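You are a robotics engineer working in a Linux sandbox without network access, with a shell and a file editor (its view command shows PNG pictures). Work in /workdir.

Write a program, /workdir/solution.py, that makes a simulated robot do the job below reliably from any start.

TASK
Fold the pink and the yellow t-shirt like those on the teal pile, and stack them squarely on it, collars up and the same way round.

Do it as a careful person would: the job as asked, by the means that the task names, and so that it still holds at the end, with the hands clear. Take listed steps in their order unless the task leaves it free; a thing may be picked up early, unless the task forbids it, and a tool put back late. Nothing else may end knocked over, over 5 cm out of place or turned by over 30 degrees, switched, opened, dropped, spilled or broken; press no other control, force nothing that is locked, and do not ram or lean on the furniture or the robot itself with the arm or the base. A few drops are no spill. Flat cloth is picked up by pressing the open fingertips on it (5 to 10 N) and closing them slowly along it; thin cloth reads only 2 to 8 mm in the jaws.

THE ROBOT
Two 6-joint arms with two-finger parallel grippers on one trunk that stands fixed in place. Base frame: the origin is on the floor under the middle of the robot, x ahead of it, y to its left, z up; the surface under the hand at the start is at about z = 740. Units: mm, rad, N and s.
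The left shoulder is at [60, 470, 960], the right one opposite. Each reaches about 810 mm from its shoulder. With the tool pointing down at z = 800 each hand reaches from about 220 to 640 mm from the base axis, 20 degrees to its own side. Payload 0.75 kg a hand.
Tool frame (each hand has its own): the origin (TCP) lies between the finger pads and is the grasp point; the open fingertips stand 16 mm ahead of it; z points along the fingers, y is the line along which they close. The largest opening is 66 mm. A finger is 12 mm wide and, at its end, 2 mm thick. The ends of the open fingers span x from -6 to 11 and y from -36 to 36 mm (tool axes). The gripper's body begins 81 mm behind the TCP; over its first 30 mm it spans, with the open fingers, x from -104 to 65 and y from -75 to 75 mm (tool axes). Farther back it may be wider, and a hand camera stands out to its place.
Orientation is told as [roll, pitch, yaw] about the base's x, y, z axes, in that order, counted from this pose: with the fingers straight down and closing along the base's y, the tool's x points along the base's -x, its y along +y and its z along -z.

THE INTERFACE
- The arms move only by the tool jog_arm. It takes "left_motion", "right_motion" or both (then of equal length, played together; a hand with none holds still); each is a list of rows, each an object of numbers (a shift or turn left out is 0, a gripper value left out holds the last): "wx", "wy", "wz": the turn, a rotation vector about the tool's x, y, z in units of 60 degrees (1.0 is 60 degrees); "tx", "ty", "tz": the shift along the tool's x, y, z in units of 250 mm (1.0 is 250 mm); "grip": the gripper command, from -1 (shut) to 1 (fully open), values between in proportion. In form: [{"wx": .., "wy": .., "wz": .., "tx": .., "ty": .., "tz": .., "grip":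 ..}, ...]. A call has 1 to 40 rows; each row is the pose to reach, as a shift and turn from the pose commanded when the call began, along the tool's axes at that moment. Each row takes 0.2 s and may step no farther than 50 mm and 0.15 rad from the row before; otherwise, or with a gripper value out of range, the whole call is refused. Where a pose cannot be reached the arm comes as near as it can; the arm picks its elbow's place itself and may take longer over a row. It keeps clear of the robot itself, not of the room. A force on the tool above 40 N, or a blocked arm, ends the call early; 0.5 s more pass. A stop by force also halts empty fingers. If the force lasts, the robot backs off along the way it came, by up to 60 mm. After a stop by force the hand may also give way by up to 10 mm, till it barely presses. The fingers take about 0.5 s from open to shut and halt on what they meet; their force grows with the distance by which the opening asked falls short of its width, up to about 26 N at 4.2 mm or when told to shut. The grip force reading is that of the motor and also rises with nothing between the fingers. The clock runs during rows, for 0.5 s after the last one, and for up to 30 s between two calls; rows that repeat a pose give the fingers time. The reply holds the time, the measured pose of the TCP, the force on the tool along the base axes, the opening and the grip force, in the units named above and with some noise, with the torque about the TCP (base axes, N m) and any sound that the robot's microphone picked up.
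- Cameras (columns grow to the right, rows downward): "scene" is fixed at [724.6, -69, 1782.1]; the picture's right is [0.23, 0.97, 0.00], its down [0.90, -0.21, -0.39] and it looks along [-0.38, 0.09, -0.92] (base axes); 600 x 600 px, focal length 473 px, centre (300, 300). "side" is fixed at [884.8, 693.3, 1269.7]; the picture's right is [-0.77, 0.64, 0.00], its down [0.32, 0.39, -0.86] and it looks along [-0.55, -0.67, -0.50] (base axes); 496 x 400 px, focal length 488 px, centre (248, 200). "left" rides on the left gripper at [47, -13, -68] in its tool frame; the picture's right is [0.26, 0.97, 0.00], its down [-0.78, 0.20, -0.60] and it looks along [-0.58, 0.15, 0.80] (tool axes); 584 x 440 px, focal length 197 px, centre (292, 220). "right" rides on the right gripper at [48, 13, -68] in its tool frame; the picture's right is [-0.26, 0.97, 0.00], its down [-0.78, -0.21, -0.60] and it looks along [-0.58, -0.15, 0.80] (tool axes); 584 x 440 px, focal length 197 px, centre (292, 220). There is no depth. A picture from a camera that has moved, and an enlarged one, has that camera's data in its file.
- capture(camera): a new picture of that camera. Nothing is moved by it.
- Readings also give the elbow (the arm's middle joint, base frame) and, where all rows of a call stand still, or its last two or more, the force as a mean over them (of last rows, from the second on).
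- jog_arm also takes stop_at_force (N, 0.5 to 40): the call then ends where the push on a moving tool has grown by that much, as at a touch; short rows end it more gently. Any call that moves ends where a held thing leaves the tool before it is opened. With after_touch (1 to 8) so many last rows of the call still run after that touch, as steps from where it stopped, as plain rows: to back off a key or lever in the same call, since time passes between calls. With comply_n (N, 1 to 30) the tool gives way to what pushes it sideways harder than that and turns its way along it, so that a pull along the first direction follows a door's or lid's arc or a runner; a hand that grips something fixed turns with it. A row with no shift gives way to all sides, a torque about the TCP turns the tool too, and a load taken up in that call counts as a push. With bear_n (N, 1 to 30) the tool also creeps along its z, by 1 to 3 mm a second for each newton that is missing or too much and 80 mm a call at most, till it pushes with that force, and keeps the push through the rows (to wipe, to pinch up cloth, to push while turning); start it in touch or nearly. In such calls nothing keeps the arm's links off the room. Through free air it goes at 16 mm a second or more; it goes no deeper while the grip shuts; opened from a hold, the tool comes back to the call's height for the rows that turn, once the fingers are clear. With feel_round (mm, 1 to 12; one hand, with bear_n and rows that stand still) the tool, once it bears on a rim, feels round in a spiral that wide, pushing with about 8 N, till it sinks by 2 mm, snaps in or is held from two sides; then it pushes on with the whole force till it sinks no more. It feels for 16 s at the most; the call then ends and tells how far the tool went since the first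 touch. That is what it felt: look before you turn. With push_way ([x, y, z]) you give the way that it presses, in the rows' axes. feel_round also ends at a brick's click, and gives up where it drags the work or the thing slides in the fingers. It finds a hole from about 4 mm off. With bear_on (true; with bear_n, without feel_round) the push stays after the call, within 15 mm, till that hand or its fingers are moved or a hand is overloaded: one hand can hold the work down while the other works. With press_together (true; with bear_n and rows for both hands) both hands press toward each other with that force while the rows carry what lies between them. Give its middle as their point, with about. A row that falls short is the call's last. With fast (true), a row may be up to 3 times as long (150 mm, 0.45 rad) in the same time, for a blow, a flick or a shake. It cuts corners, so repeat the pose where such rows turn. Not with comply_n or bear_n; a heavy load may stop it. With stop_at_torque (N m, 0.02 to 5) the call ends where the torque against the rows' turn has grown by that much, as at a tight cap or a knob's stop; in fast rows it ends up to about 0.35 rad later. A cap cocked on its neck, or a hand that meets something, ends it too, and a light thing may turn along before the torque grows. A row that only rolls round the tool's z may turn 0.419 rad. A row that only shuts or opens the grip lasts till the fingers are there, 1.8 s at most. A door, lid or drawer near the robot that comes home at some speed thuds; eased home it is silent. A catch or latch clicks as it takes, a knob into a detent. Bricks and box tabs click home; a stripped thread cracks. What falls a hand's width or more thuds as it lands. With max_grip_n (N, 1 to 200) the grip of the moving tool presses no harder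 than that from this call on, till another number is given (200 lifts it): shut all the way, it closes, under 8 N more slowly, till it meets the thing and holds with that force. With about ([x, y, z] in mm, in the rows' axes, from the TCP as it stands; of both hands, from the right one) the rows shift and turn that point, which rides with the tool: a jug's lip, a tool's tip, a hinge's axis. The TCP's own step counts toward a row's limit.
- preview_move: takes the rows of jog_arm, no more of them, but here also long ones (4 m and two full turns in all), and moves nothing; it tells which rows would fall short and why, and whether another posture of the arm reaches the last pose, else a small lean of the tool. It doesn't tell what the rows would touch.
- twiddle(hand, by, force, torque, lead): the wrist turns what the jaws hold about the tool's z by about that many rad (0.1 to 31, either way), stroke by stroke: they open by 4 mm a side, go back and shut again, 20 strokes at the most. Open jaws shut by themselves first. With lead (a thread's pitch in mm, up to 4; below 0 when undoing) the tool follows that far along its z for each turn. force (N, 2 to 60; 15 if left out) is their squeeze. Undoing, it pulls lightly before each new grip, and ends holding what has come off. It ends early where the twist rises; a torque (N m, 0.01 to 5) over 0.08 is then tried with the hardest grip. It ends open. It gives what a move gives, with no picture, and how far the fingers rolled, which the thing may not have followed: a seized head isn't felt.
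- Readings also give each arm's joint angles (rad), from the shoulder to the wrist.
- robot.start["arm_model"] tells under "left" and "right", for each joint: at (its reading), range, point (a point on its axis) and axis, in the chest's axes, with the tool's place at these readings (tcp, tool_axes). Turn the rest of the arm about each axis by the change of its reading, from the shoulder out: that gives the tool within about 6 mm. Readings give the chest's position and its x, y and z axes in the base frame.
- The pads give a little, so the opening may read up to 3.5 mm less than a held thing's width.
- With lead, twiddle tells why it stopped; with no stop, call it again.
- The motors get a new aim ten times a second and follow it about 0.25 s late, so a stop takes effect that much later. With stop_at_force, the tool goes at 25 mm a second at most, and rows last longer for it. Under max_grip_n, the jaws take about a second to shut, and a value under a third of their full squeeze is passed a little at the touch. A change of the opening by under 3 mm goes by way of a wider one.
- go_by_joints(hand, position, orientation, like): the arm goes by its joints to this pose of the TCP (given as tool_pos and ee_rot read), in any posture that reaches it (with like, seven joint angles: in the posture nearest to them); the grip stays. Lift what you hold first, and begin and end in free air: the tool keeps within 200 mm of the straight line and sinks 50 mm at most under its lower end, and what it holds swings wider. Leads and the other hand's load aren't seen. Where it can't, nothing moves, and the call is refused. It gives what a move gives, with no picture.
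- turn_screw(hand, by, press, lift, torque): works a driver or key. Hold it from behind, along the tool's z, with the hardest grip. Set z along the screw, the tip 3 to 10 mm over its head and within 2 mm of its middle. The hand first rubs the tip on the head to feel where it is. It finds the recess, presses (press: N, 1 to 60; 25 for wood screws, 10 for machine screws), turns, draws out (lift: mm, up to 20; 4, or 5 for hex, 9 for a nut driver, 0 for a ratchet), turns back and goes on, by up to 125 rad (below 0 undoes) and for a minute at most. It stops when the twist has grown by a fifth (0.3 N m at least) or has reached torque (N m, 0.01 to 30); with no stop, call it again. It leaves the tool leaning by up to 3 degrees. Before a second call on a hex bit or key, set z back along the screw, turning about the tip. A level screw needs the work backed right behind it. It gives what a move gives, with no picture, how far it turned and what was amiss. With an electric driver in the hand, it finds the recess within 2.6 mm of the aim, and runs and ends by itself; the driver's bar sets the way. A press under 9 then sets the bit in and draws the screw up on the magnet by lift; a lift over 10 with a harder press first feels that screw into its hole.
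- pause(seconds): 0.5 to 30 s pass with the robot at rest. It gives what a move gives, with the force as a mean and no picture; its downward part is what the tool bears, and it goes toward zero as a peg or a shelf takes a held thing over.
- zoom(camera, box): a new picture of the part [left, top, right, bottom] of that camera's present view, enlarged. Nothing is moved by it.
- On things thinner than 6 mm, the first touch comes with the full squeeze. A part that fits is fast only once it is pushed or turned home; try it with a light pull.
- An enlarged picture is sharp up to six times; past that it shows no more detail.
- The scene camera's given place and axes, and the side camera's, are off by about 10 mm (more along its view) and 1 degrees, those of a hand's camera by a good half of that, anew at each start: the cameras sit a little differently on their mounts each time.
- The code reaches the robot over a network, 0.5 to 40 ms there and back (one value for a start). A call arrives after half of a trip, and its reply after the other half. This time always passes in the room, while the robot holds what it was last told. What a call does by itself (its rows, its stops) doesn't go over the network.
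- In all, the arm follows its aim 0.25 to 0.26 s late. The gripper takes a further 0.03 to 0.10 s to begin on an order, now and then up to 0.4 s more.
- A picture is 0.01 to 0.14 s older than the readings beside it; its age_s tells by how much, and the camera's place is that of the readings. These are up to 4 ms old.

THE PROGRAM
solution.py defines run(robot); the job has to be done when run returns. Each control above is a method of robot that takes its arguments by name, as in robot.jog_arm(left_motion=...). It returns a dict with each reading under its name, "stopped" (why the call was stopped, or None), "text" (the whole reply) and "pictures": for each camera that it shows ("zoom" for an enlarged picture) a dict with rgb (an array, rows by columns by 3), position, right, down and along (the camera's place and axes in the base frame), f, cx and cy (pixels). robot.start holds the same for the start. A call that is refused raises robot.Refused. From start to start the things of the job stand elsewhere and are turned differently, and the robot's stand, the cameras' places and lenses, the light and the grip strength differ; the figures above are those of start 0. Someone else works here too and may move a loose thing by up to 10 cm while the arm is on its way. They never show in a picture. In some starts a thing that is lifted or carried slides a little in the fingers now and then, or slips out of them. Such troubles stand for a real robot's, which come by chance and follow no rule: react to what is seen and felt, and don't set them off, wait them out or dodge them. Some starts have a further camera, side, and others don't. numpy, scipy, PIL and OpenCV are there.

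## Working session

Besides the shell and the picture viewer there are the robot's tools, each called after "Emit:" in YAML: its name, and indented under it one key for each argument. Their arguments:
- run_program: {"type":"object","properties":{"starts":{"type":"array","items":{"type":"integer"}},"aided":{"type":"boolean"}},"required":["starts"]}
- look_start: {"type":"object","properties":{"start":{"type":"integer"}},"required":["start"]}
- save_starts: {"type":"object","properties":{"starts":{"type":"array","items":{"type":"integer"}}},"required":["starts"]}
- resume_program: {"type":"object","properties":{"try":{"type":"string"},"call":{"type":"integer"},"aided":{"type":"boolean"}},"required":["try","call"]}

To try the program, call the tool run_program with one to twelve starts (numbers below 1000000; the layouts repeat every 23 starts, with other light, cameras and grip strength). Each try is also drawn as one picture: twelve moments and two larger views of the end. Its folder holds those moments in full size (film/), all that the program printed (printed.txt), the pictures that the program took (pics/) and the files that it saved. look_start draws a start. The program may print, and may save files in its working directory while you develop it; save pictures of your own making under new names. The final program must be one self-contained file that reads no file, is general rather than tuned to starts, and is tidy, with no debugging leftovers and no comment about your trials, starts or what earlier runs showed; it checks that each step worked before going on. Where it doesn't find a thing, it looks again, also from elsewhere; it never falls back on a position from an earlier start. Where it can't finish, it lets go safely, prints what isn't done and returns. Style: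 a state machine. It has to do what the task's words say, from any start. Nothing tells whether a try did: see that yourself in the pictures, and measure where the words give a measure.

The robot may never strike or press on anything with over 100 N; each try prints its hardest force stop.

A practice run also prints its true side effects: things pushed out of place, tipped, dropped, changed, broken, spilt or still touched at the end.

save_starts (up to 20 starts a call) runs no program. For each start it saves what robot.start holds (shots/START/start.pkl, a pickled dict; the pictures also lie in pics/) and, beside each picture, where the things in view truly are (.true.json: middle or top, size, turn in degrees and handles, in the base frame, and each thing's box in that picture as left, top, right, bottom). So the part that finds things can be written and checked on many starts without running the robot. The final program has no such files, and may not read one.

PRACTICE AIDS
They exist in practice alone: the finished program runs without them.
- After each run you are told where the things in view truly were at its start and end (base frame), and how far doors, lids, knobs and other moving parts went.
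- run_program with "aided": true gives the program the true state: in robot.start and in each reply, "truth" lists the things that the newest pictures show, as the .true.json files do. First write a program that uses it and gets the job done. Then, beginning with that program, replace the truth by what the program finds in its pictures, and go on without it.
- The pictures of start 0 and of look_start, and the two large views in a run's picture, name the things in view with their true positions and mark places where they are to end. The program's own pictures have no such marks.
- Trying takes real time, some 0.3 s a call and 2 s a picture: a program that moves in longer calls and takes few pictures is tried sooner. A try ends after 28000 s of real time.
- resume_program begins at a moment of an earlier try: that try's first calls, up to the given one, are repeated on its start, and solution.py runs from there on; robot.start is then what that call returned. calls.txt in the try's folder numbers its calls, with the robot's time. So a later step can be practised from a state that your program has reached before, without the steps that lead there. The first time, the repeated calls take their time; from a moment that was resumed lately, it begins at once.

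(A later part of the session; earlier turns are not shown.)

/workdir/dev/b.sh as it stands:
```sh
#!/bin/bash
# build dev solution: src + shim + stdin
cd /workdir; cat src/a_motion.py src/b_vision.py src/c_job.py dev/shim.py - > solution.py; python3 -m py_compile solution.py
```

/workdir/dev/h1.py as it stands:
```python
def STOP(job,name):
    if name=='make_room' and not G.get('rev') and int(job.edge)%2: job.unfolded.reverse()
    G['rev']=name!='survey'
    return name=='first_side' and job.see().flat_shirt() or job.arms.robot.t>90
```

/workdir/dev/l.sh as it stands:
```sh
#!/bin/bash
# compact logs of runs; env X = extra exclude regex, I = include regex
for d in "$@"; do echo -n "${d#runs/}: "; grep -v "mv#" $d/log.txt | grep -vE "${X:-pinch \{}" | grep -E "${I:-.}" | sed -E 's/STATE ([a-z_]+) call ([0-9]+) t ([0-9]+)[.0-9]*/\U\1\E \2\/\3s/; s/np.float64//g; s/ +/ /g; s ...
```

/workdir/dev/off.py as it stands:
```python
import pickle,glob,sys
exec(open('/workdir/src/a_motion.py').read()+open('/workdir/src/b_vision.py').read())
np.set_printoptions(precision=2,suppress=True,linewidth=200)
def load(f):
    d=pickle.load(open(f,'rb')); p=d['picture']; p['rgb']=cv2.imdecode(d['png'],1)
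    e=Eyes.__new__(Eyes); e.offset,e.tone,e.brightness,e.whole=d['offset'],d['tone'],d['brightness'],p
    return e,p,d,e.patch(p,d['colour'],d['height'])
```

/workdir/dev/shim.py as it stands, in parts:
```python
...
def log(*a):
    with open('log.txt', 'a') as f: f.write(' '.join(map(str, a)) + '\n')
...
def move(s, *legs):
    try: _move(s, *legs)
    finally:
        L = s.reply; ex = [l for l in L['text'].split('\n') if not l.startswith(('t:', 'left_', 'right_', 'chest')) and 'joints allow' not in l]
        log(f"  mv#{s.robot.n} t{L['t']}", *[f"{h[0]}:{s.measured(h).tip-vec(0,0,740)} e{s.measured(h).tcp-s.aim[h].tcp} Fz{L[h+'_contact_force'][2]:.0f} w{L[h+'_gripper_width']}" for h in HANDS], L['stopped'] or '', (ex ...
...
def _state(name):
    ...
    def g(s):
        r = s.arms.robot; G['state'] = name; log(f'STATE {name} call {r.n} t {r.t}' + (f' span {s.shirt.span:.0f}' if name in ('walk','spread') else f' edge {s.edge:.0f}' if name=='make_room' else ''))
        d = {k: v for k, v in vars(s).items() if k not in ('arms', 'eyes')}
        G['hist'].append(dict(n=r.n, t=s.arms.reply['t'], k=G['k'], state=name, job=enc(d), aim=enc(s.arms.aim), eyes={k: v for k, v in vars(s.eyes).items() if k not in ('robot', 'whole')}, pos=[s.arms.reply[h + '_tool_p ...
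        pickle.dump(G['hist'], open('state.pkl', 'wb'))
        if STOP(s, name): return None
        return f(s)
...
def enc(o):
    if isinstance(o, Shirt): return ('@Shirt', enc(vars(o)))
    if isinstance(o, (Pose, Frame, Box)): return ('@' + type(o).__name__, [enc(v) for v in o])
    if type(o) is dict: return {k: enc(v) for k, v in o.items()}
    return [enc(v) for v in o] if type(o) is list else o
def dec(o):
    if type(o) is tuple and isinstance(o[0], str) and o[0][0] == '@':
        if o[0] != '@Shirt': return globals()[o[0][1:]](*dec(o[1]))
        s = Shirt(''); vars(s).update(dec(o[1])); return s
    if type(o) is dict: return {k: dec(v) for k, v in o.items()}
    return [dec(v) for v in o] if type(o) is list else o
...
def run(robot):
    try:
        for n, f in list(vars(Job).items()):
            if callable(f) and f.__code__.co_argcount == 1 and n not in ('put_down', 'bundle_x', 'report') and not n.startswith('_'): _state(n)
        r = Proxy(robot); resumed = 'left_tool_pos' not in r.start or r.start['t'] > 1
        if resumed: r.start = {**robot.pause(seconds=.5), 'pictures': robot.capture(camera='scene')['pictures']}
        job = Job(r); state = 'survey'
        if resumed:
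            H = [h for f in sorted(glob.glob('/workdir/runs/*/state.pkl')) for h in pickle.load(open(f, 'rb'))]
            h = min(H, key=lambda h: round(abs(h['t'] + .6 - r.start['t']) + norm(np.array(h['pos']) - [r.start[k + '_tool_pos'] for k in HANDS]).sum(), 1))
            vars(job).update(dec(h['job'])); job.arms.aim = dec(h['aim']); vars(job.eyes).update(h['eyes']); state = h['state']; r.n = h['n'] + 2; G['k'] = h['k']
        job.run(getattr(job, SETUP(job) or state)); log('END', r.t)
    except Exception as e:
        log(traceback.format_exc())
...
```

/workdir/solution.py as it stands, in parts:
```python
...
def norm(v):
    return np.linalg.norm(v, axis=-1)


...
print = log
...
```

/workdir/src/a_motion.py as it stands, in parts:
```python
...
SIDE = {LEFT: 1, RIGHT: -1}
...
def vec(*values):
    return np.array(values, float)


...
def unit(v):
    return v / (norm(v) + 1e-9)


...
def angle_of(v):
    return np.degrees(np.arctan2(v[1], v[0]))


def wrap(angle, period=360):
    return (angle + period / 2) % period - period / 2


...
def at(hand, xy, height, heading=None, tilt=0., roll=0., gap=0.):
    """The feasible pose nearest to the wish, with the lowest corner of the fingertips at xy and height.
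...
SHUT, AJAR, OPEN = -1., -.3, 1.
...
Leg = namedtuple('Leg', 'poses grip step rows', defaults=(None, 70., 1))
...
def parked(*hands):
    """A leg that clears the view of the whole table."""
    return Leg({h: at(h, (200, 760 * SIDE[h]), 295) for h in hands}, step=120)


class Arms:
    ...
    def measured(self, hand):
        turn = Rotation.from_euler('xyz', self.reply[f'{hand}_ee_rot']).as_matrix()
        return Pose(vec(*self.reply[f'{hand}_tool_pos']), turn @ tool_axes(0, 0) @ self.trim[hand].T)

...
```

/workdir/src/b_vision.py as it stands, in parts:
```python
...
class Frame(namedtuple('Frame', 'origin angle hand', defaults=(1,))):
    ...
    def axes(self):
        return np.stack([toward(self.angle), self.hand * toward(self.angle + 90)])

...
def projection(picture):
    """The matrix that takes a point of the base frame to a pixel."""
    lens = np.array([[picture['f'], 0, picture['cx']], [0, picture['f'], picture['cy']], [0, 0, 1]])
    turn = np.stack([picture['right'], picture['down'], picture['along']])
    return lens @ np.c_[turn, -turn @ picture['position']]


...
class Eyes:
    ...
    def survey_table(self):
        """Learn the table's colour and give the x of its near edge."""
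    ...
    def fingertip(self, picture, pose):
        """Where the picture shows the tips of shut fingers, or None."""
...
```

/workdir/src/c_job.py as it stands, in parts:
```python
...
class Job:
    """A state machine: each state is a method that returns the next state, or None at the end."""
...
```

```bash
cd /workdir && cat > dev/fake.py <<'E'
"""smoke test: fake.py START [file]; perfect arms, static picture"""
import sys,os,pickle,numpy as np,cv2,runpy
from scipy.spatial.transform import Rotation as R
class Fake:
    class Refused(Exception): pass
    def __init__(s,n):
        s.start=pickle.load(open(f'/workdir/shots/{n}/start.pkl','rb')); s.r={k:v for k,v in s.start.items() if k!='pictures'}; s.r.update(stopped=None,text='')
        s.B=np.diag([-1.,1,-1]); s.p={h:np.array(s.r[h+'_tool_pos']) for h in('left','right')}; s.a={h:R.from_euler('xyz',s.r[h+'_ee_rot']).as_matrix()@s.B for h in s.p}
    def jog_arm(s,fast=False,**k):
        s.r=dict(s.r); n=0
        for h in s.p:
            p0,a0=s.p[h],s.a[h]
            for row in k.get(h+'_motion',[]):
                p=p0+a0@[250*row.get(q,0) for q in('tx','ty','tz')]; a=a0@R.from_rotvec([np.pi/3*row.get(q,0) for q in('wx','wy','wz')]).as_matrix()
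                if np.linalg.norm(p-s.p[h])>50*(1+2*fast) or R.from_matrix(a@s.a[h].T).magnitude()>.15*(1+2*fast): raise s.Refused('long row')
                s.p[h],s.a[h]=p,a; n=len(k[h+'_motion'])
                if 'grip' in row: s.r[h+'_gripper_width']=max(3,33*(row['grip']+1))
            s.r[h+'_tool_pos']=list(s.p[h]); s.r[h+'_ee_rot']=list(R.from_matrix(s.a[h]@s.B).as_euler('xyz'))
        s.r['t']+=.2*n+.5
        if s.r['t']>600: raise SystemExit('600 s')
        return s.r
    def pause(s,**k): return s.r
    def capture(s,camera): return {**s.r,'pictures':{camera:s.start['pictures'][camera]}}
    def zoom(s,camera,box):
        p=dict(s.start['pictures'][camera]); l,t,r,b=box; k=600/(r-l); p.update(rgb=cv2.resize(p['rgb'][t:b,l:r],(600,600)),f=p['f']*k,cx=(p['cx']-l)*k,cy=(p['cy']-t)*k)
        return {**s.r,'pictures':{'zoom':p}}
os.makedirs('/tmp/fake',exist_ok=True); os.chdir('/tmp/fake'); os.system('rm -f /tmp/fake/*')
g={'__name__':'sol'}; exec(compile(open(sys.argv[2] if len(sys.argv)>2 else '/workdir/solution.py').read(),'/workdir/solution.py','exec'),g); g['run'](Fake(sys.argv[1]))
E
python3 - <<'E'
s=open('/workdir/dev/shim.py').read()
s=s.replace("aim=enc(s.arms.aim),","aim=enc(s.arms.aim), trim=dict(s.arms.trim),").replace("job.arms.aim = dec(h['aim']);","job.arms.aim = dec(h['aim']); job.arms.trim = h.get('trim', job.arms.trim);")
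open('/workdir/dev/shim.py','w').write(s)
E
dev/b.sh < dev/h1.py && time python3 dev/fake.py 15 && dev/l.sh /tmp/fake | cut -c1-1500
```

```text
/tmp/fake: SURVEY 0/0s;Traceback (most recent call last):; File "/workdir/solution.py", line 1006, in run; job.run(getattr(job, SETUP(job) or state)); log('END', r.t); ~~~~~~~^^^^^^^^^^^^^^^^^^^^^^^^^^^^^^^^^^^; File "/workdir/solution.py", line 552, in run; state, failures = state(), 0; ~~~~~^^; File "/workdir/solution.py", line 980, in g; return f(s); File "/workdir/solution.py", line 655, in survey; self.level_fingers(free); ~~~~~~~~~~~~~~~~~~^^^^^^;TypeError: Job.level_fingers() takes 1 positional argument but 2 were given;
real	0m1.693s
user	0m1.145s
sys	0m0.194s
```

```bash
cd /workdir && sed -i "s/if callable(f) and f.__code__.co_argcount == 1 and/if callable(f) and not hasattr(f, '__wrapped__') and f.__code__.co_argcount == 1 and/" dev/shim.py && dev/b.sh < dev/h1.py && time python3 dev/fake.py 15 && dev/l.sh /tmp/fake | cut -c1-1500
```

```text
/tmp/fake: SURVEY 0/0s; trim left [0 0 0]; trim right [0 0 0]; floor {'left': (-9.5), 'right': (-10.1)}; tip None z 60.0; tip [ 26 -35] z 60.0; pile [ 695 -462] -0.7;MAKE_ROOM 18/16s edge 306;PICK 24/22s;TRAIL 29/25s;trail: the trailing end is out of reach;PICK 35/38s;TRAIL 40/41s;trail: the trailing end is out of reach;PICK 46/54s;TRAIL 51/56s;trail: the trailing end is out of reach;PICK 57/69s;TRAIL 62/72s;trail: the trailing end is out of reach;PICK 68/84s;TRAIL 73/87s;trail: the trailing end is out of reach;PICK 79/100s;END 100.3;
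real	0m4.164s
user	0m4.154s
sys	0m0.231s
```

Emit:
run_program:
  starts: [15,8,3,1,22,20,16,19]

```text
start 15: the program ran to its end; ended at 77 s after 55 calls; force stops 0; side effects: none; picture: runs/053_start15/film.png
truly, at the start (base frame, mm): pink t-shirt middle [441.0, 371.0, 766.0], its own corners (two of the hem, then the upper outer ends) [[460.0, 367.0, 741.0], [418.0, 419.0, 741.0], [392.0, 452.0, 745.0], [516.0, 306.0, 741.0]], the middle of its top edge [426.0, 485.0, 741.0], 24% lying open; yellow t-shirt middle [434.0, -359.0, 766.0], its own corners (two of the hem, then the upper outer ends) [[421.0, -346.0, 741.0], [427.0, -413.0, 741.0], [432.0, -454.0, 745.0], [406.0, -264.0, 741.0]], the middle of its top edge [386.0, -463.0, 741.0], 24% lying open
truly, at the end (base frame, mm): pink t-shirt middle [456.0, -1.0, 745.0], its own corners (two of the hem, then the upper outer ends) [[622.0, 191.0, 745.0], [376.0, 201.0, 762.0], [344.0, -98.0, 761.0], [669.0, -116.0, 741.0]], the middle of its top edge [419.0, -183.0, 743.0], 86% lying open; yellow t-shirt middle [426.0, -449.0, 760.0], its own corners (two of the hem, then the upper outer ends) [[402.0, -429.0, 741.0], [422.0, -503.0, 741.0], [427.0, -546.0, 746.0], [399.0, -336.0, 741.0]], the middle of its top edge [382.0, -554.0, 742.0], 26% lying open; folded teal t-shirt middle [695.0, -445.0, 771.0], turned -89.0 degrees; folded teal t-shirt middle [705.0, -441.0, 750.0], turned -91.0 degrees

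start 8: the program ran to its end; ended at 98 s after 70 calls; force stops 1, the hardest at 40 N; side effects: pink shirt is still touched; picture: runs/053_start8/film.png
truly, at the start (base frame, mm): pink t-shirt middle [318.0, 405.0, 766.0], its own corners (two of the hem, then the upper outer ends) [[334.0, 395.0, 741.0], [314.0, 458.0, 741.0], [301.0, 498.0, 745.0], [366.0, 318.0, 741.0]], the middle of its top edge [344.0, 517.0, 741.0], 24% lying open; yellow t-shirt middle [283.0, -391.0, 766.0], its own corners (two of the hem, then the upper outer ends) [[271.0, -377.0, 741.0], [271.0, -444.0, 741.0], [271.0, -486.0, 745.0], [264.0, -294.0, 741.0]], the middle of its top edge [224.0, -490.0, 741.0], 24% lying open; laundry basket middle [670.0, 550.0, 775.0], turned -85.0 degrees
truly, at the end (base frame, mm): pink t-shirt middle [346.0, 345.0, 785.0], its own corners (two of the hem, then the upper outer ends) [[374.0, 463.0, 742.0], [325.0, 450.0, 998.0], [297.0, 269.0, 751.0], [384.0, 271.0, 741.0]], the middle of its top edge [377.0, 216.0, 742.0], 26% lying open; yellow t-shirt middle [277.0, -443.0, 760.0], its own corners (two of the hem, then the upper outer ends) [[262.0, -428.0, 741.0], [267.0, -497.0, 741.0], [267.0, -539.0, 745.0], [264.0, -330.0, 741.0]], the middle of its top edge [223.0, -542.0, 742.0], 25% lying open; folded teal t-shirt middle [545.0, -394.0, 771.0], turned -89.0 degrees; folded teal t-shirt middle [555.0, -390.0, 750.0], turned -91.0 degrees; laundry basket middle [670.0, 550.0, 775.0], turned -85.0 degrees

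start 3: the program ran to its end; ended at 78 s after 53 calls; force stops 0; side effects: none; picture: runs/053_start3/film.png
truly, at the start (base frame, mm): pink t-shirt middle [630.0, 354.0, 766.0], its own corners (two of the hem, then the upper outer ends) [[646.0, 345.0, 741.0], [621.0, 407.0, 741.0], [605.0, 446.0, 745.0], [684.0, 271.0, 741.0]], the middle of its top edge [647.0, 468.0, 741.0], 24% lying open; yellow t-shirt middle [550.0, -397.0, 766.0], its own corners (two of the hem, then the upper outer ends) [[535.0, -386.0, 741.0], [550.0, -451.0, 741.0], [561.0, -492.0, 745.0], [508.0, -307.0, 741.0]], the middle of its top edge [516.0, -507.0, 741.0], 24% lying open
truly, at the end (base frame, mm): pink t-shirt middle [562.0, 18.0, 751.0], its own corners (two of the hem, then the upper outer ends) [[684.0, 213.0, 742.0], [472.0, 183.0, 765.0], [455.0, -139.0, 782.0], [696.0, -4.0, 747.0]], the middle of its top edge [530.0, -128.0, 742.0], 63% lying open; yellow t-shirt middle [543.0, -524.0, 761.0], its own corners (two of the hem, then the upper outer ends) [[523.0, -514.0, 741.0], [544.0, -580.0, 741.0], [554.0, -621.0, 746.0], [507.0, -418.0, 741.0]], the middle of its top edge [514.0, -635.0, 742.0], 25% lying open

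start 1: the program ran to its end; ended at 73 s after 54 calls; force stops 0; side effects: none; picture: runs/053_start1/film.png
truly, at the start (base frame, mm): pink t-shirt middle [484.0, 434.0, 766.0], its own corners (two of the hem, then the upper outer ends) [[498.0, 422.0, 741.0], [487.0, 488.0, 741.0], [480.0, 529.0, 745.0], [519.0, 342.0, 741.0]], the middle of its top edge [525.0, 542.0, 741.0], 24% lying open; yellow t-shirt middle [427.0, -356.0, 766.0], its own corners (two of the hem, then the upper outer ends) [[413.0, -344.0, 741.0], [424.0, -410.0, 741.0], [431.0, -451.0, 745.0], [392.0, -264.0, 741.0]], the middle of its top edge [386.0, -464.0, 741.0], 24% lying open
truly, at the end (base frame, mm): pink t-shirt middle [494.0, -4.0, 748.0], its own corners (two of the hem, then the upper outer ends) [[647.0, 192.0, 746.0], [353.0, 198.0, 753.0], [354.0, -87.0, 774.0], [707.0, -117.0, 742.0]], the middle of its top edge [496.0, -52.0, 742.0], 74% lying open; yellow t-shirt middle [422.0, -455.0, 760.0], its own corners (two of the hem, then the upper outer ends) [[394.0, -438.0, 741.0], [423.0, -510.0, 741.0], [433.0, -551.0, 746.0], [387.0, -345.0, 741.0]], the middle of its top edge [390.0, -564.0, 742.0], 26% lying open

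start 22: the program ran to its end; ended at 86 s after 61 calls; force stops 0; side effects: none; picture: runs/053_start22/film.png
truly, at the start (base frame, mm): pink t-shirt middle [328.0, 230.0, 766.0], its own corners (two of the hem, then the upper outer ends) [[346.0, 229.0, 741.0], [297.0, 274.0, 741.0], [266.0, 302.0, 745.0], [412.0, 177.0, 741.0]], the middle of its top edge [295.0, 340.0, 741.0], 24% lying open; yellow t-shirt middle [285.0, -540.0, 766.0], its own corners (two of the hem, then the upper outer ends) [[272.0, -527.0, 741.0], [278.0, -593.0, 741.0], [282.0, -635.0, 745.0], [257.0, -445.0, 741.0]], the middle of its top edge [236.0, -644.0, 741.0], 24% lying open
truly, at the end (base frame, mm): pink t-shirt middle [406.0, 31.0, 748.0], its own corners (two of the hem, then the upper outer ends) [[551.0, -143.0, 742.0], [648.0, 120.0, 751.0], [459.0, 117.0, 758.0], [340.0, -118.0, 741.0]], the middle of its top edge [333.0, 78.0, 746.0], 63% lying open; yellow t-shirt middle [285.0, -540.0, 766.0], its own corners (two of the hem, then the upper outer ends) [[272.0, -527.0, 741.0], [278.0, -593.0, 741.0], [282.0, -635.0, 745.0], [257.0, -445.0, 741.0]], the middle of its top edge [236.0, -644.0, 741.0], 24% lying open; folded teal t-shirt middle [545.0, -595.0, 771.0], turned -89.0 degrees; folded teal t-shirt middle [555.0, -591.0, 750.0], turned -91.0 degrees; laundry basket middle [670.0, 350.0, 775.0], turned -85.0 degrees

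start 20: the program ran to its end; ended at 71 s after 53 calls; force stops 0; side effects: none; picture: runs/053_start20/film.png
truly, at the start (base frame, mm): pink t-shirt middle [625.0, 449.0, 766.0], its own corners (two of the hem, then the upper outer ends) [[644.0, 444.0, 741.0], [605.0, 498.0, 741.0], [581.0, 533.0, 745.0], [697.0, 380.0, 741.0]], the middle of its top edge [616.0, 563.0, 741.0], 24% lying open; yellow t-shirt middle [601.0, -428.0, 766.0], its own corners (two of the hem, then the upper outer ends) [[586.0, -416.0, 741.0], [599.0, -482.0, 741.0], [608.0, -523.0, 745.0], [563.0, -337.0, 741.0]], the middle of its top edge [563.0, -537.0, 741.0], 24% lying open
truly, at the end (base frame, mm): pink t-shirt middle [515.0, -31.0, 752.0], its own corners (two of the hem, then the upper outer ends) [[420.0, -20.0, 762.0], [438.0, -135.0, 747.0], [481.0, 146.0, 755.0], [692.0, -97.0, 741.0]], the middle of its top edge [588.0, 120.0, 742.0], 47% lying open; yellow t-shirt middle [596.0, -527.0, 760.0], its own corners (two of the hem, then the upper outer ends) [[567.0, -509.0, 742.0], [596.0, -583.0, 741.0], [604.0, -624.0, 746.0], [564.0, -419.0, 741.0]], the middle of its top edge [561.0, -636.0, 742.0], 25% lying open

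start 16: the program ran to its end; ended at 71 s after 53 calls; force stops 0; side effects: none; picture: runs/053_start16/film.png
truly, at the start (base frame, mm): pink t-shirt middle [376.0, 415.0, 766.0], its own corners (two of the hem, then the upper outer ends) [[394.0, 409.0, 741.0], [358.0, 466.0, 741.0], [335.0, 501.0, 745.0], [443.0, 343.0, 741.0]], the middle of its top edge [373.0, 530.0, 741.0], 24% lying open; yellow t-shirt middle [312.0, -302.0, 766.0], its own corners (two of the hem, then the upper outer ends) [[295.0, -292.0, 741.0], [319.0, -355.0, 741.0], [334.0, -394.0, 745.0], [260.0, -217.0, 741.0]], the middle of its top edge [292.0, -415.0, 741.0], 24% lying open
truly, at the end (base frame, mm): pink t-shirt middle [477.0, -4.0, 748.0], its own corners (two of the hem, then the upper outer ends) [[569.0, -158.0, 742.0], [357.0, -104.0, 742.0], [304.0, 155.0, 752.0], [670.0, -30.0, 741.0]], the middle of its top edge [532.0, 157.0, 742.0], 68% lying open; yellow t-shirt middle [298.0, -428.0, 761.0], its own corners (two of the hem, then the upper outer ends) [[280.0, -416.0, 741.0], [298.0, -482.0, 741.0], [308.0, -523.0, 745.0], [262.0, -320.0, 741.0]], the middle of its top edge [270.0, -538.0, 742.0], 25% lying open; folded teal t-shirt middle [595.0, -345.0, 771.0], turned -89.0 degrees; folded teal t-shirt middle [605.0, -341.0, 750.0], turned -91.0 degrees

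start 19: the program ran to its end; ended at 90 s after 66 calls; force stops 1, the hardest at 40 N; side effects: pink shirt is still touched; picture: runs/053_start19/film.png
truly, at the start (base frame, mm): pink t-shirt middle [571.0, 234.0, 766.0], its own corners (two of the hem, then the upper outer ends) [[589.0, 231.0, 741.0], [544.0, 280.0, 741.0], [515.0, 311.0, 745.0], [651.0, 176.0, 741.0]], the middle of its top edge [546.0, 346.0, 741.0], 24% lying open; yellow t-shirt middle [467.0, -435.0, 766.0], its own corners (two of the hem, then the upper outer ends) [[456.0, -421.0, 741.0], [454.0, -487.0, 741.0], [454.0, -530.0, 745.0], [450.0, -338.0, 741.0]], the middle of its top edge [407.0, -533.0, 741.0], 24% lying open
truly, at the end (base frame, mm): pink t-shirt middle [495.0, -33.0, 758.0], its own corners (two of the hem, then the upper outer ends) [[431.0, -6.0, 785.0], [478.0, -183.0, 742.0], [502.0, 64.0, 741.0], [548.0, -96.0, 741.0]], the middle of its top edge [559.0, 61.0, 741.0], 26% lying open; yellow t-shirt middle [468.0, -481.0, 760.0], its own corners (two of the hem, then the upper outer ends) [[443.0, -458.0, 742.0], [456.0, -536.0, 741.0], [457.0, -577.0, 746.0], [452.0, -368.0, 741.0]], the middle of its top edge [413.0, -581.0, 742.0], 25% lying open
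```

```bash
cd /workdir && dev/l.sh runs/053*
```

```text
053_start1: SURVEY 0/0s; trim left [ 0 0 -1]; trim right [ 0 0 -1]; floor {'left': (-1.4), 'right': (-1.5)}; tip [-15 -8] z 65.6; tip [-20 -12] z 66.7; pile [ 685 -334] -0.8;MAKE_ROOM 18/19s edge 300;PICK 24/27s;TRAIL 29/31s;STRETCH 35/42s;WALK 40/48s span 445;STRETCH 47/61s;SPREAD 50/65s span 336;FIRST_SIDE 52/73s; fit [487 -13] 86 match 0.67 area 104008 print 0.077 near [-69, -150, -156];END 73.0;
053_start15: SURVEY 0/0s; trim left [ 0 0 -1]; trim right [-0 0 1]; floor {'left': (0.5), 'right': (0.3)}; tip [-19 -7] z 64.0; tip [-15 1] z 66.4; pile [ 670 -444] -2.8;MAKE_ROOM 18/19s edge 272;PICK 24/27s;TRAIL 29/31s;STRETCH 35/42s;WALK 39/48s span 408;STRETCH 48/64s;SPREAD 51/69s span 364;FIRST_SIDE 53/77s; fit [437 18] 83 match 0.81 area 130460 print 0.184 near [-162, -153, -141];END 77.0;
053_start16: SURVEY 0/0s; trim left [-0 0 0]; trim right [0 0 2]; floor {'left': (-0.0), 'right': (-0.7)}; tip [-4 8] z 63.9; tip [ -5 -11] z 66.0; pile [ 608 -344] 0.6;MAKE_ROOM 18/19s edge 226;PICK 24/27s;TRAIL 29/31s;STRETCH 35/41s;WALK 40/48s span 481;STRETCH 47/60s;SPREAD 49/63s span 293;FIRST_SIDE 51/71s; fit [482 -36] -109 match 0.50 area 103244 print 0.000 near [-217, -161, -121];END 71.3;
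053_start19: SURVEY 0/0s; trim left [0 0 1]; trim right [ 0 0 -1]; floor {'left': (0.1), 'right': (-2.4)}; tip [22 0] z 65.4; tip [17 0] z 63.7; pile [ 750 -499] 0.5;MAKE_ROOM 18/18s edge 350;PICK 24/25s;TRAIL 29/30s;STRETCH 35/41s;WALK 40/47s span 461;STRETCH 47/59s;WALK 51/65s span 409;walk: a move ended early: stopped in row 4 (left hand): the force on the tool passed its limit at 40 N (the readings are from afte;PICK 61/86s;TRAIL 66/90s;END 90.3;
053_start20: SURVEY 0/0s; trim left [ 0 0 -0]; trim right [-1 0 -3]; floor {'left': (0.4), 'right': (-2.7)}; tip [ 9 15] z 61.7; tip [-11 19] z 65.7; pile [ 845 -386] 0.4;MAKE_ROOM 18/19s edge 436;PICK 24/27s;TRAIL 29/32s;STRETCH 35/42s;WALK 39/48s span 407;STRETCH 46/59s;SPREAD 49/64s span 353;FIRST_SIDE 51/71s; fit [473 -27] -128 match 0.33 area 70656 print 0.000 near [-130, -56, 78];END 71.3;
053_start22: SURVEY 0/0s; trim left [1 0 1]; trim right [-0 0 -0]; floor {'left': (0.2), 'right': (-4.2)}; tip [-27 -11] z 67.5; tip [-33 13] z 62.8; pile [ 536 -588] -0.9;MAKE_ROOM 18/19s edge 204;PICK 20/19s;TRAIL 25/24s;trail: a move ended early: stopped in row 7 (right hand): the arm was blocked (arm near the robot's body); the commanded pose is n;PICK 32/40s;TRAIL 37/45s;STRETCH 43/55s;WALK 48/62s span 469;STRETCH 55/74s;SPREAD 57/78s span 294;FIRST_SIDE 59/85s; fit [415 -27] 69 match 0.67 area 96684 print 0.000 near [-97, -177, -128];END 85.8;
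053_start3: SURVEY 0/0s; trim left [-0 0 1]; trim right [-0 0 -2]; floor {'left': (-2.0), 'right': (-3.3)}; tip [ 2 -2] z 63.4; tip [-13 8] z 64.8; pile [ 851 -375] 2.1;MAKE_ROOM 18/19s edge 442;PICK 24/27s;TRAIL 29/32s;STRETCH 35/42s;WALK 39/48s span 417;STRETCH 46/60s;SPREAD 49/65s span 344;FIRST_SIDE 51/77s; fit [553 9] 94 match 0.67 area 94684 print 0.090 near [-122, -119, -122];END 77.6;
053_start8: SURVEY 0/0s; trim left [-1 0 -1]; trim right [ 0 0 -2]; floor {'left': (-6.8), 'right': (2.1)}; tip [-22 -14] z 60.4; tip [-1 0] z 66.0; pile [ 542 -411] -1.6;MAKE_ROOM 18/18s edge 202;PICK 24/25s;TRAIL 29/29s;STRETCH 35/40s;WALK 40/46s span 477;walk: a move ended early: stopped in row 4 (left hand): the force on the tool passed its limit at 40 N (the readings are from afte;put_down: a move ended early: stopped in row 8 (right hand): the held thing left the tool; the commanded pose is now the measured ;PICK 49/63s;TRAIL 54/66s;STRETCH 61/79s;WALK 66/86s span 442;walk: a move ended early: stopped in row 19 (right hand): the held thing left the tool; the commanded pose is now the measured one;PICK 70/98s;END 98.0;
```

```bash
cd /workdir && ls runs/053_start15/pics | head -30 | tr '\n' ' '; cat dev/tile.py; python3 dev/tile.py 300 4 $(for d in runs/053*; do ls $d/pics/*zoom.png | sed -n 3p; done)
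```

```text
000_left.json 000_left.png 000_right.json 000_right.png 000_scene.json 000_scene.png 000_side.json 000_side.png 002_scene.json 002_scene.png 003_scene.json 003_scene.png 004_zoom.json 004_zoom.png 005_scene.json 005_scene.png 006_zoom.json 006_zoom.png 016_zoom.json 016_zoom.png 019_scene.json 019_scene.png 020_scene.json 020_scene.png 021_zoom.json 021_zoom.png 022_scene.json 022_scene.png 023_zoom.json 023_zoom.png import sys, cv2, numpy as np, os
def tile(files,out,w=480,cols=4):
    ims=[]
    for f in files:
        im=cv2.imread(f) if isinstance(f,str) else f
        s=w/max(im.shape[:2]); im=cv2.resize(im,None,fx=s,fy=s,interpolation=cv2.INTER_AREA if s<1 else cv2.INTER_CUBIC)
        ims.append(im)
        if isinstance(f,str): cv2.putText(im,os.path.basename(f)[:-4],(5,18),0,.55,(0,0,255),2)
    h=max(i.shape[0] for i in ims); ww=max(i.shape[1] for i in ims)
    cols=min(cols,len(ims))
    rows=-(-len(ims)//cols)
    o=np.zeros((rows*h,cols*ww,3),np.uint8)
    for i,im in enumerate(ims):
        o[i//cols*h:i//cols*h+im.shape[0],i%cols*ww:i%cols*ww+im.shape[1]]=im
    cv2.imwrite(out,o)
if __name__=='__main__':
    tile(sys.argv[3:],'/workdir/view/t.png',int(sys.argv[1]),int(sys.argv[2]))
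```

View /workdir/view/t.png

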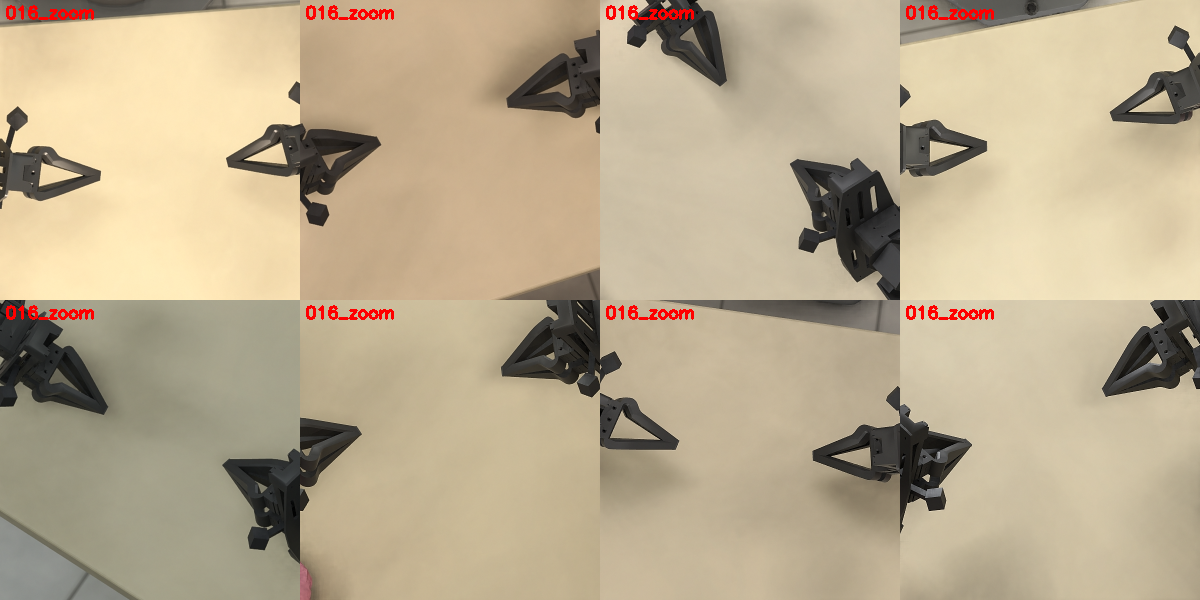

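```bash
cd /workdir && ls runs/053_start15/ | tr '\n' ' '; python3 - <<'E'
exec(open('dev/off.py').read())
import json,re
T={15:[[622.0, 191.0, 745.0], [376.0, 201.0, 762.0], [344.0, -98.0, 761.0], [669.0, -116.0, 741.0],[419.0, -183.0, 743.0]],
3:[[684.0, 213.0, 742.0], [472.0, 183.0, 765.0], [455.0, -139.0, 782.0], [696.0, -4.0, 747.0],[530.0, -128.0, 742.0]],
1:[[647.0, 192.0, 746.0], [353.0, 198.0, 753.0], [354.0, -87.0, 774.0], [707.0, -117.0, 742.0],[496.0, -52.0, 742.0]],
22:[[551.0, -143.0, 742.0], [648.0, 120.0, 751.0], [459.0, 117.0, 758.0], [340.0, -118.0, 741.0],[333.0, 78.0, 746.0]],
20:[[420.0, -20.0, 762.0], [438.0, -135.0, 747.0], [481.0, 146.0, 755.0], [692.0, -97.0, 741.0],[588.0, 120.0, 742.0]],
16:[[569.0, -158.0, 742.0], [357.0, -104.0, 742.0], [304.0, 155.0, 752.0], [670.0, -30.0, 741.0],[532.0, 157.0, 742.0]]}
ims=[]
for n,P in T.items():
    f=sorted(glob.glob(f'runs/053_start{n}/v*.pkl'))[-1]; e,p,d,pa=load(f); im=p['rgb'][...,::-1].copy()
    for q in P:
        for o,c in(((0,0),(255,0,0)),(d['offset'],(0,160,0))):
            u=projection(p)@vec(q[0]-o[0],q[1]-o[1],q[2],1); cv2.circle(im,(int(u[0]/u[2]),int(u[1]/u[2])),5,c,-1)
    im=cv2.resize(im,(400,400),interpolation=cv2.INTER_AREA); cv2.putText(im,f'{n} {d["offset"].round()}',(4,16),0,.5,(0,0,255),1); ims.append(im); print(n,p['position'],p['along'])
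cv2.imwrite('view/t.png',np.vstack([np.hstack(ims[:3]),np.hstack(ims[3:])]))
E
```

```text
calls.txt film film.png log.txt pics printed.txt solution.py state.pkl v01_4_survey.jpg v01_4_survey.pkl v02_6_survey.jpg v02_6_survey.pkl v03_18_survey.jpg v03_18_survey.pkl v04_20_make_room.jpg v04_20_make_room.pkl v05_26_pick.jpg v05_26_pick.pkl v06_32_trail.jpg v06_32_trail.pkl v07_43_walk.jpg v07_43_walk.pkl v08_55_first_side.jpg v08_55_first_side.pkl 15 [ 201.5  103.5 1817.2] [ 0.22 -0.07 -0.97]
3 [ 678.7   41.1 1793.3] [-0.23 -0.04 -0.97]
1 [ 486.1   42.9 1832. ] [-0.19  0.02 -0.98]
22 [  17.4  -59.9 1807.4] [ 0.2  -0.08 -0.98]
20 [ 203.8 -206.3 1820.1] [ 0.31  0.2  -0.93]
16 [  88.5 -227.6 1796.5] [ 0.25  0.33 -0.91]
```

View /workdir/view/t.png

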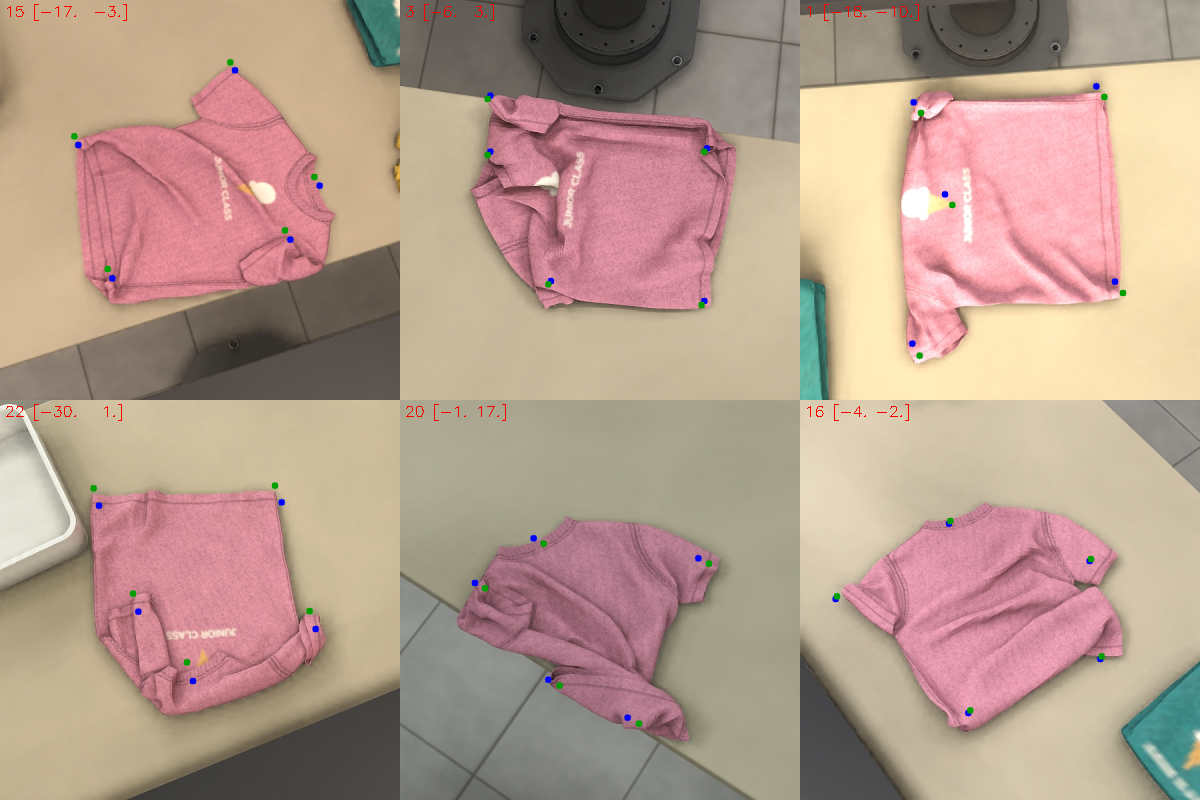

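```bash
cd /workdir && python3 - <<'E'
exec(open('dev/off.py').read())
import json,re
ims=[]
for n in (15,22,1,19,8,16):
    d=f'runs/053_start{n}/'; p=json.load(open(d+'pics/016_zoom.json')); im=cv2.imread(d+'pics/016_zoom.png')
    if n==15: print(p)
    L=[l for l in open(d+'log.txt') if 'mv#13 ' in l or 'tip' in l]; print(n,*L,sep='',end='')
    p={k:np.array(v) for k,v in p.items()}
    for m in re.findall(r'[lr]:\[([^\]]*)\]',L[0]):
        q=vec(*map(float,m.split()))+vec(0,0,740); u=projection(p)@np.r_[q,1]; cv2.circle(im,(int(u[0]/u[2]),int(u[1]/u[2])),5,(0,0,255),-1)
    ims.append(cv2.resize(im,(300,300)))
cv2.imwrite('view/t.png',np.vstack([np.hstack(ims[:3]),np.hstack(ims[3:])]))
E
sed -n 1,20p runs/053_start22/log.txt | cut -c1-170
```

```text
{'position': [201.5, 103.5, 1817.2], 'right': [-0.3195, -0.9476, 0.0], 'down': [-0.9228, 0.3111, -0.2271], 'along': [0.2152, -0.0726, -0.9739], 'f': 2029.6, 'cx': 312.5, 'cy': 337.5, 'age_s': 0.067}
15  mv#13 t16.2 l:[460.  87.  64.] e[ 0. -6.  4.] Fz3 w0.0 r:[460. -43.  66.] e[0. 4. 6.] Fz3 w0.0  
  tip [-19.  -7.] z 64.0
  tip [-15.   1.] z 66.4
22  mv#13 t16.2 l:[460.  17.  68.] e[ 0. -3.  8.] Fz3 w0.0 r:[ 463. -117.   63.] e[3. 3. 3.] Fz3 w0.0  
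  tip [-27. -11.] z 67.5
  tip [-33.  13.] z 62.8
1  mv#13 t16.5 l:[472. 117.  66.] e[ 4. -2.  6.] Fz4 w0.0 r:[469. -18.  67.] e[1. 3. 7.] Fz4 w0.0  
  tip [-15.  -8.] z 65.6
  tip [-20. -12.] z 66.7
19  mv#13 t15.6 l:[476.  17.  65.] e[-0. -3.  6.] Fz2 w0.0 r:[ 476. -115.   64.] e[-0.  5.  4.] Fz3 w0.0  
  tip [22.  0.] z 65.4
  tip [17.  0.] z 63.7
8  mv#13 t15.9 l:[461.  78.  60.] e[ 1. -0.  1.] Fz2 w0.1 r:[462. -57.  66.] e[2. 5. 6.] Fz3 w0.0  
  tip [-22. -14.] z 60.4
  tip [-1.  0.] z 66.0
16  mv#13 t16.7 l:[461. 117.  64.] e[ 1. -3.  4.] Fz3 w0.0 r:[461. -15.  66.] e[2. 5. 6.] Fz4 w0.0  
  tip [-4.  8.] z 63.9
  tip [ -5. -11.] z 66.0
STATE survey call 0 t 0
  mv#1 t2.1 l:[195. 758. 278.] e[ -5.  -1. -17.] Fz-4 w65.8 r:[ 197. -755.  285.] e[ -3.   5. -10.] Fz-4 w66.0  
  mv#7 t5.8 l:[403.  29.   8.] e[-3. -3. 12.] Fz15 w65.7 r:[ 403. -126.    5.] e[-1.  1.  4.] Fz8 w65.9  
  mv#8 t8.0 l:[401.  26.   8.] e[-1. -2. 11.] Fz14 w65.7 r:[ 410. -134.    6.] e[ 3. -3.  4.] Fz6 w65.9  
  mv#9 t9.0 l:[397.  30.  56.] e[ -4.   2. -12.] Fz-5 w66.2 r:[ 408. -137.   59.] e[  0.  -5. -11.] Fz-6 w66.0  
  mv#10 t11.0 l:[407.  28.  11.] e[ 0. -3. 11.] Fz16 w66.0 r:[ 405. -126.    4.] e[2. 2. 5.] Fz8 w65.9  
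  mv#11 t13.2 l:[401.  23.  11.] e[-1. -4. 11.] Fz15 w66.0 r:[ 409. -133.    4.] e[ 2. -1.  6.] Fz9 w65.9  
  mv#12 t14.2 l:[399.  27.  61.] e[ -4.  -1. -10.] Fz-6 w66.3 r:[ 405. -137.   57.] e[ -1.  -5. -11.] Fz-6 w66.0  
  trim left [1. 0. 1.]
  trim right [-0.  0. -0.]
  floor {'left': np.float64(0.2), 'right': np.float64(-4.2)}
  mv#13 t16.2 l:[460.  17.  68.] e[ 0. -3.  8.] Fz3 w0.0 r:[ 463. -117.   63.] e[3. 3. 3.] Fz3 w0.0  
  tip [-27. -11.] z 67.5
  tip [-33.  13.] z 62.8
  mv#15 t19.1 l:[201. 760. 284.] e[  1.   1. -11.] Fz-4 w0.0 r:[ 199. -758.  286.] e[-1.  1. -9.] Fz-4 w0.0  
  pile [ 536. -588.] -0.9
STATE make_room call 18 t 19.1 edge 204
STATE pick call 20 t 19.1
  pinch {'left': array([422., 178.])}
  mv#23 t22.0 l:[417. 178.  45.] e[-1. -3.  0.] Fz2 w46.9 r:[ 199. -759.  287.] e[-1.  0. -8.] Fz-4 w0.0  
```

View /workdir/view/t.png

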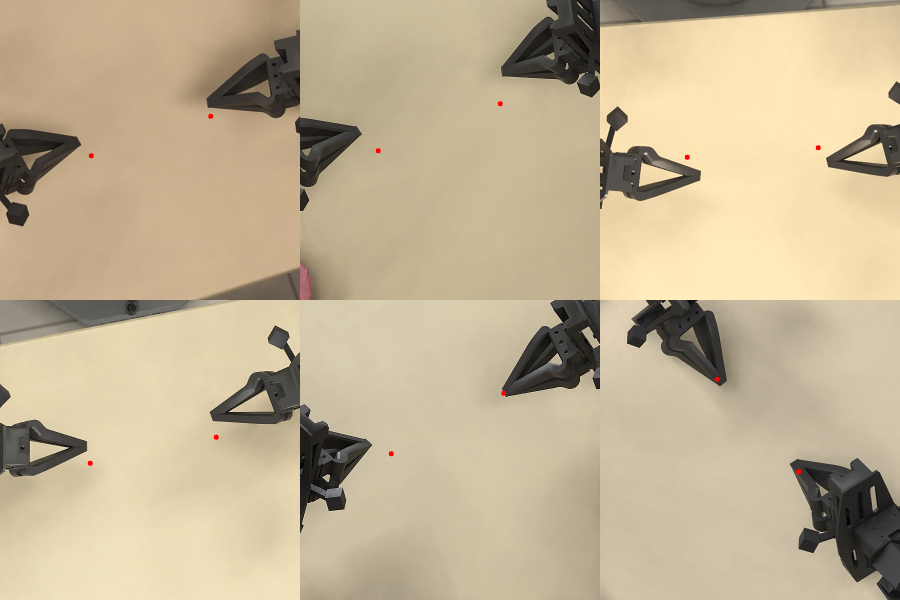

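```bash
cd /workdir && python3 -c "
import pickle;s=pickle.load(open('shots/15/start.pkl','rb'));print(s['arm_model']['left'])" && cat > dev/e_cal.py <<'E'
def shown(h, xy, z, heading, tilt, cam):
    p = at(h, xy, z, heading, tilt); s = p.axes.T @ unit(cam - p.tip)
    roll = wrap(-(angle_of(s) - 30 * SIDE[h]))
    return at(h, xy, z, heading, tilt, np.clip(roll, -120, 120))
def cal(job):
    arms, eyes = job.arms, job.eyes; arms.move(parked(*HANDS)); job.edge = eyes.survey_table(); cam = np.array(eyes.whole['position']); D = []
    x0 = max(job.edge + 60, 380)
    P = [(560, 70, 90, None, 75), (700, 120, 100, None, 80), (560, 70, 90, None, 75), (x0 + 60, 70, 60, -80, 68), (x0 + 60, 75, 90, -80, 45), (x0, 70, 110, -100, 70),
         (620, 150, 100, None, 50), (650, 120, 110, 10, 70), (650, 300, 130, None, 80), (560, 70, 90, None, 75), (560, 150, 120, 20, 50), (600, 80, 100, -70, 80),
         (x0 + 40, 280, 130, -100, 60), (x0 + 60, 70, 60, -80, 68), (x0 + 20, 200, 130, None, -30), (620, 150, 100, None, 50)]
    for x, y, z, hd, t in P:
        try:
            legs = [Leg({h: shown(h, (x, y * SIDE[h]), z, None if hd is None else hd * SIDE[h], t, cam) for h in HANDS}, SHUT)]
            arms.move(Leg({h: at(h, (x, (y + 60) * SIDE[h]), 190, None if hd is None else hd * SIDE[h], t) for h in HANDS}, SHUT), *legs)
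        except Mishap as m: log(m); continue
        p = eyes.zoom(vec(x, 0), 2 * y + 220)
        D.append(dict(pic={k: v for k, v in p.items() if k != 'rgb'}, png=cv2.imencode('.png', p['rgb'])[1], bright=eyes.brightness, pose={h: tuple(arms.measured(h)) for h in HANDS}, q={h: arms.reply[h + '_joint angles'] for h in HANDS}, seen={h: eyes.fingertip(p, arms.measured(h)) for h in HANDS}))
        arms.move(Leg({h: at(h, (x, (y + 60) * SIDE[h]), 190, None if hd is None else hd * SIDE[h], t) for h in HANDS}))
        pickle.dump((arms.robot.start['arm_model'], D), open('cal.pkl', 'wb'))
Job.cal = cal
SETUP = lambda job: 'cal'
E
dev/b.sh < dev/e_cal.py && python3 dev/fake.py 15 && X=tip dev/l.sh /tmp/fake
```

```text
{'at': [0.87109, 0.11589, 0.0, 1.3083, 0.00227, 1.7394, 0.86952], 'range': [[-3.05433, 3.05433], [-1.81514, 1.22173], [0.0, 0.0], [0.03491, 3.10669], [-3.05433, 3.05433], [-1.8326, 2.19911], [-3.05433, 3.05433]], 'point': [[60.0, 470.0, -48.0], [60.0, 470.0, 0.0], [60.0, 470.0, 0.0], [120.4, 398.2, 291.1], [247.8, 246.8, 320.3], [311.6, 171.1, 334.9], [309.9, 172.8, 230.2]], 'axis': [[0.0, 0.0, -1.0], [0.7651, 0.644, 0.0], [0.0, 0.0, 0.0], [0.7651, 0.644, 0.0], [-0.6371, 0.7569, -0.146], [0.7653, 0.6437, -0.0023], [0.016, -0.0154, 0.9998]], 'slides': [False, False, False, False, False, False, False], 'tcp': [308.4, 174.2, 135.2], 'tool_axes': [[-0.9999, 0.001, 0.0152], [0.0012, 0.9999, 0.0154], [-0.0152, 0.0154, -0.9998]]}
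/tmp/fake: CAL 0/0s;END 81.9;
```

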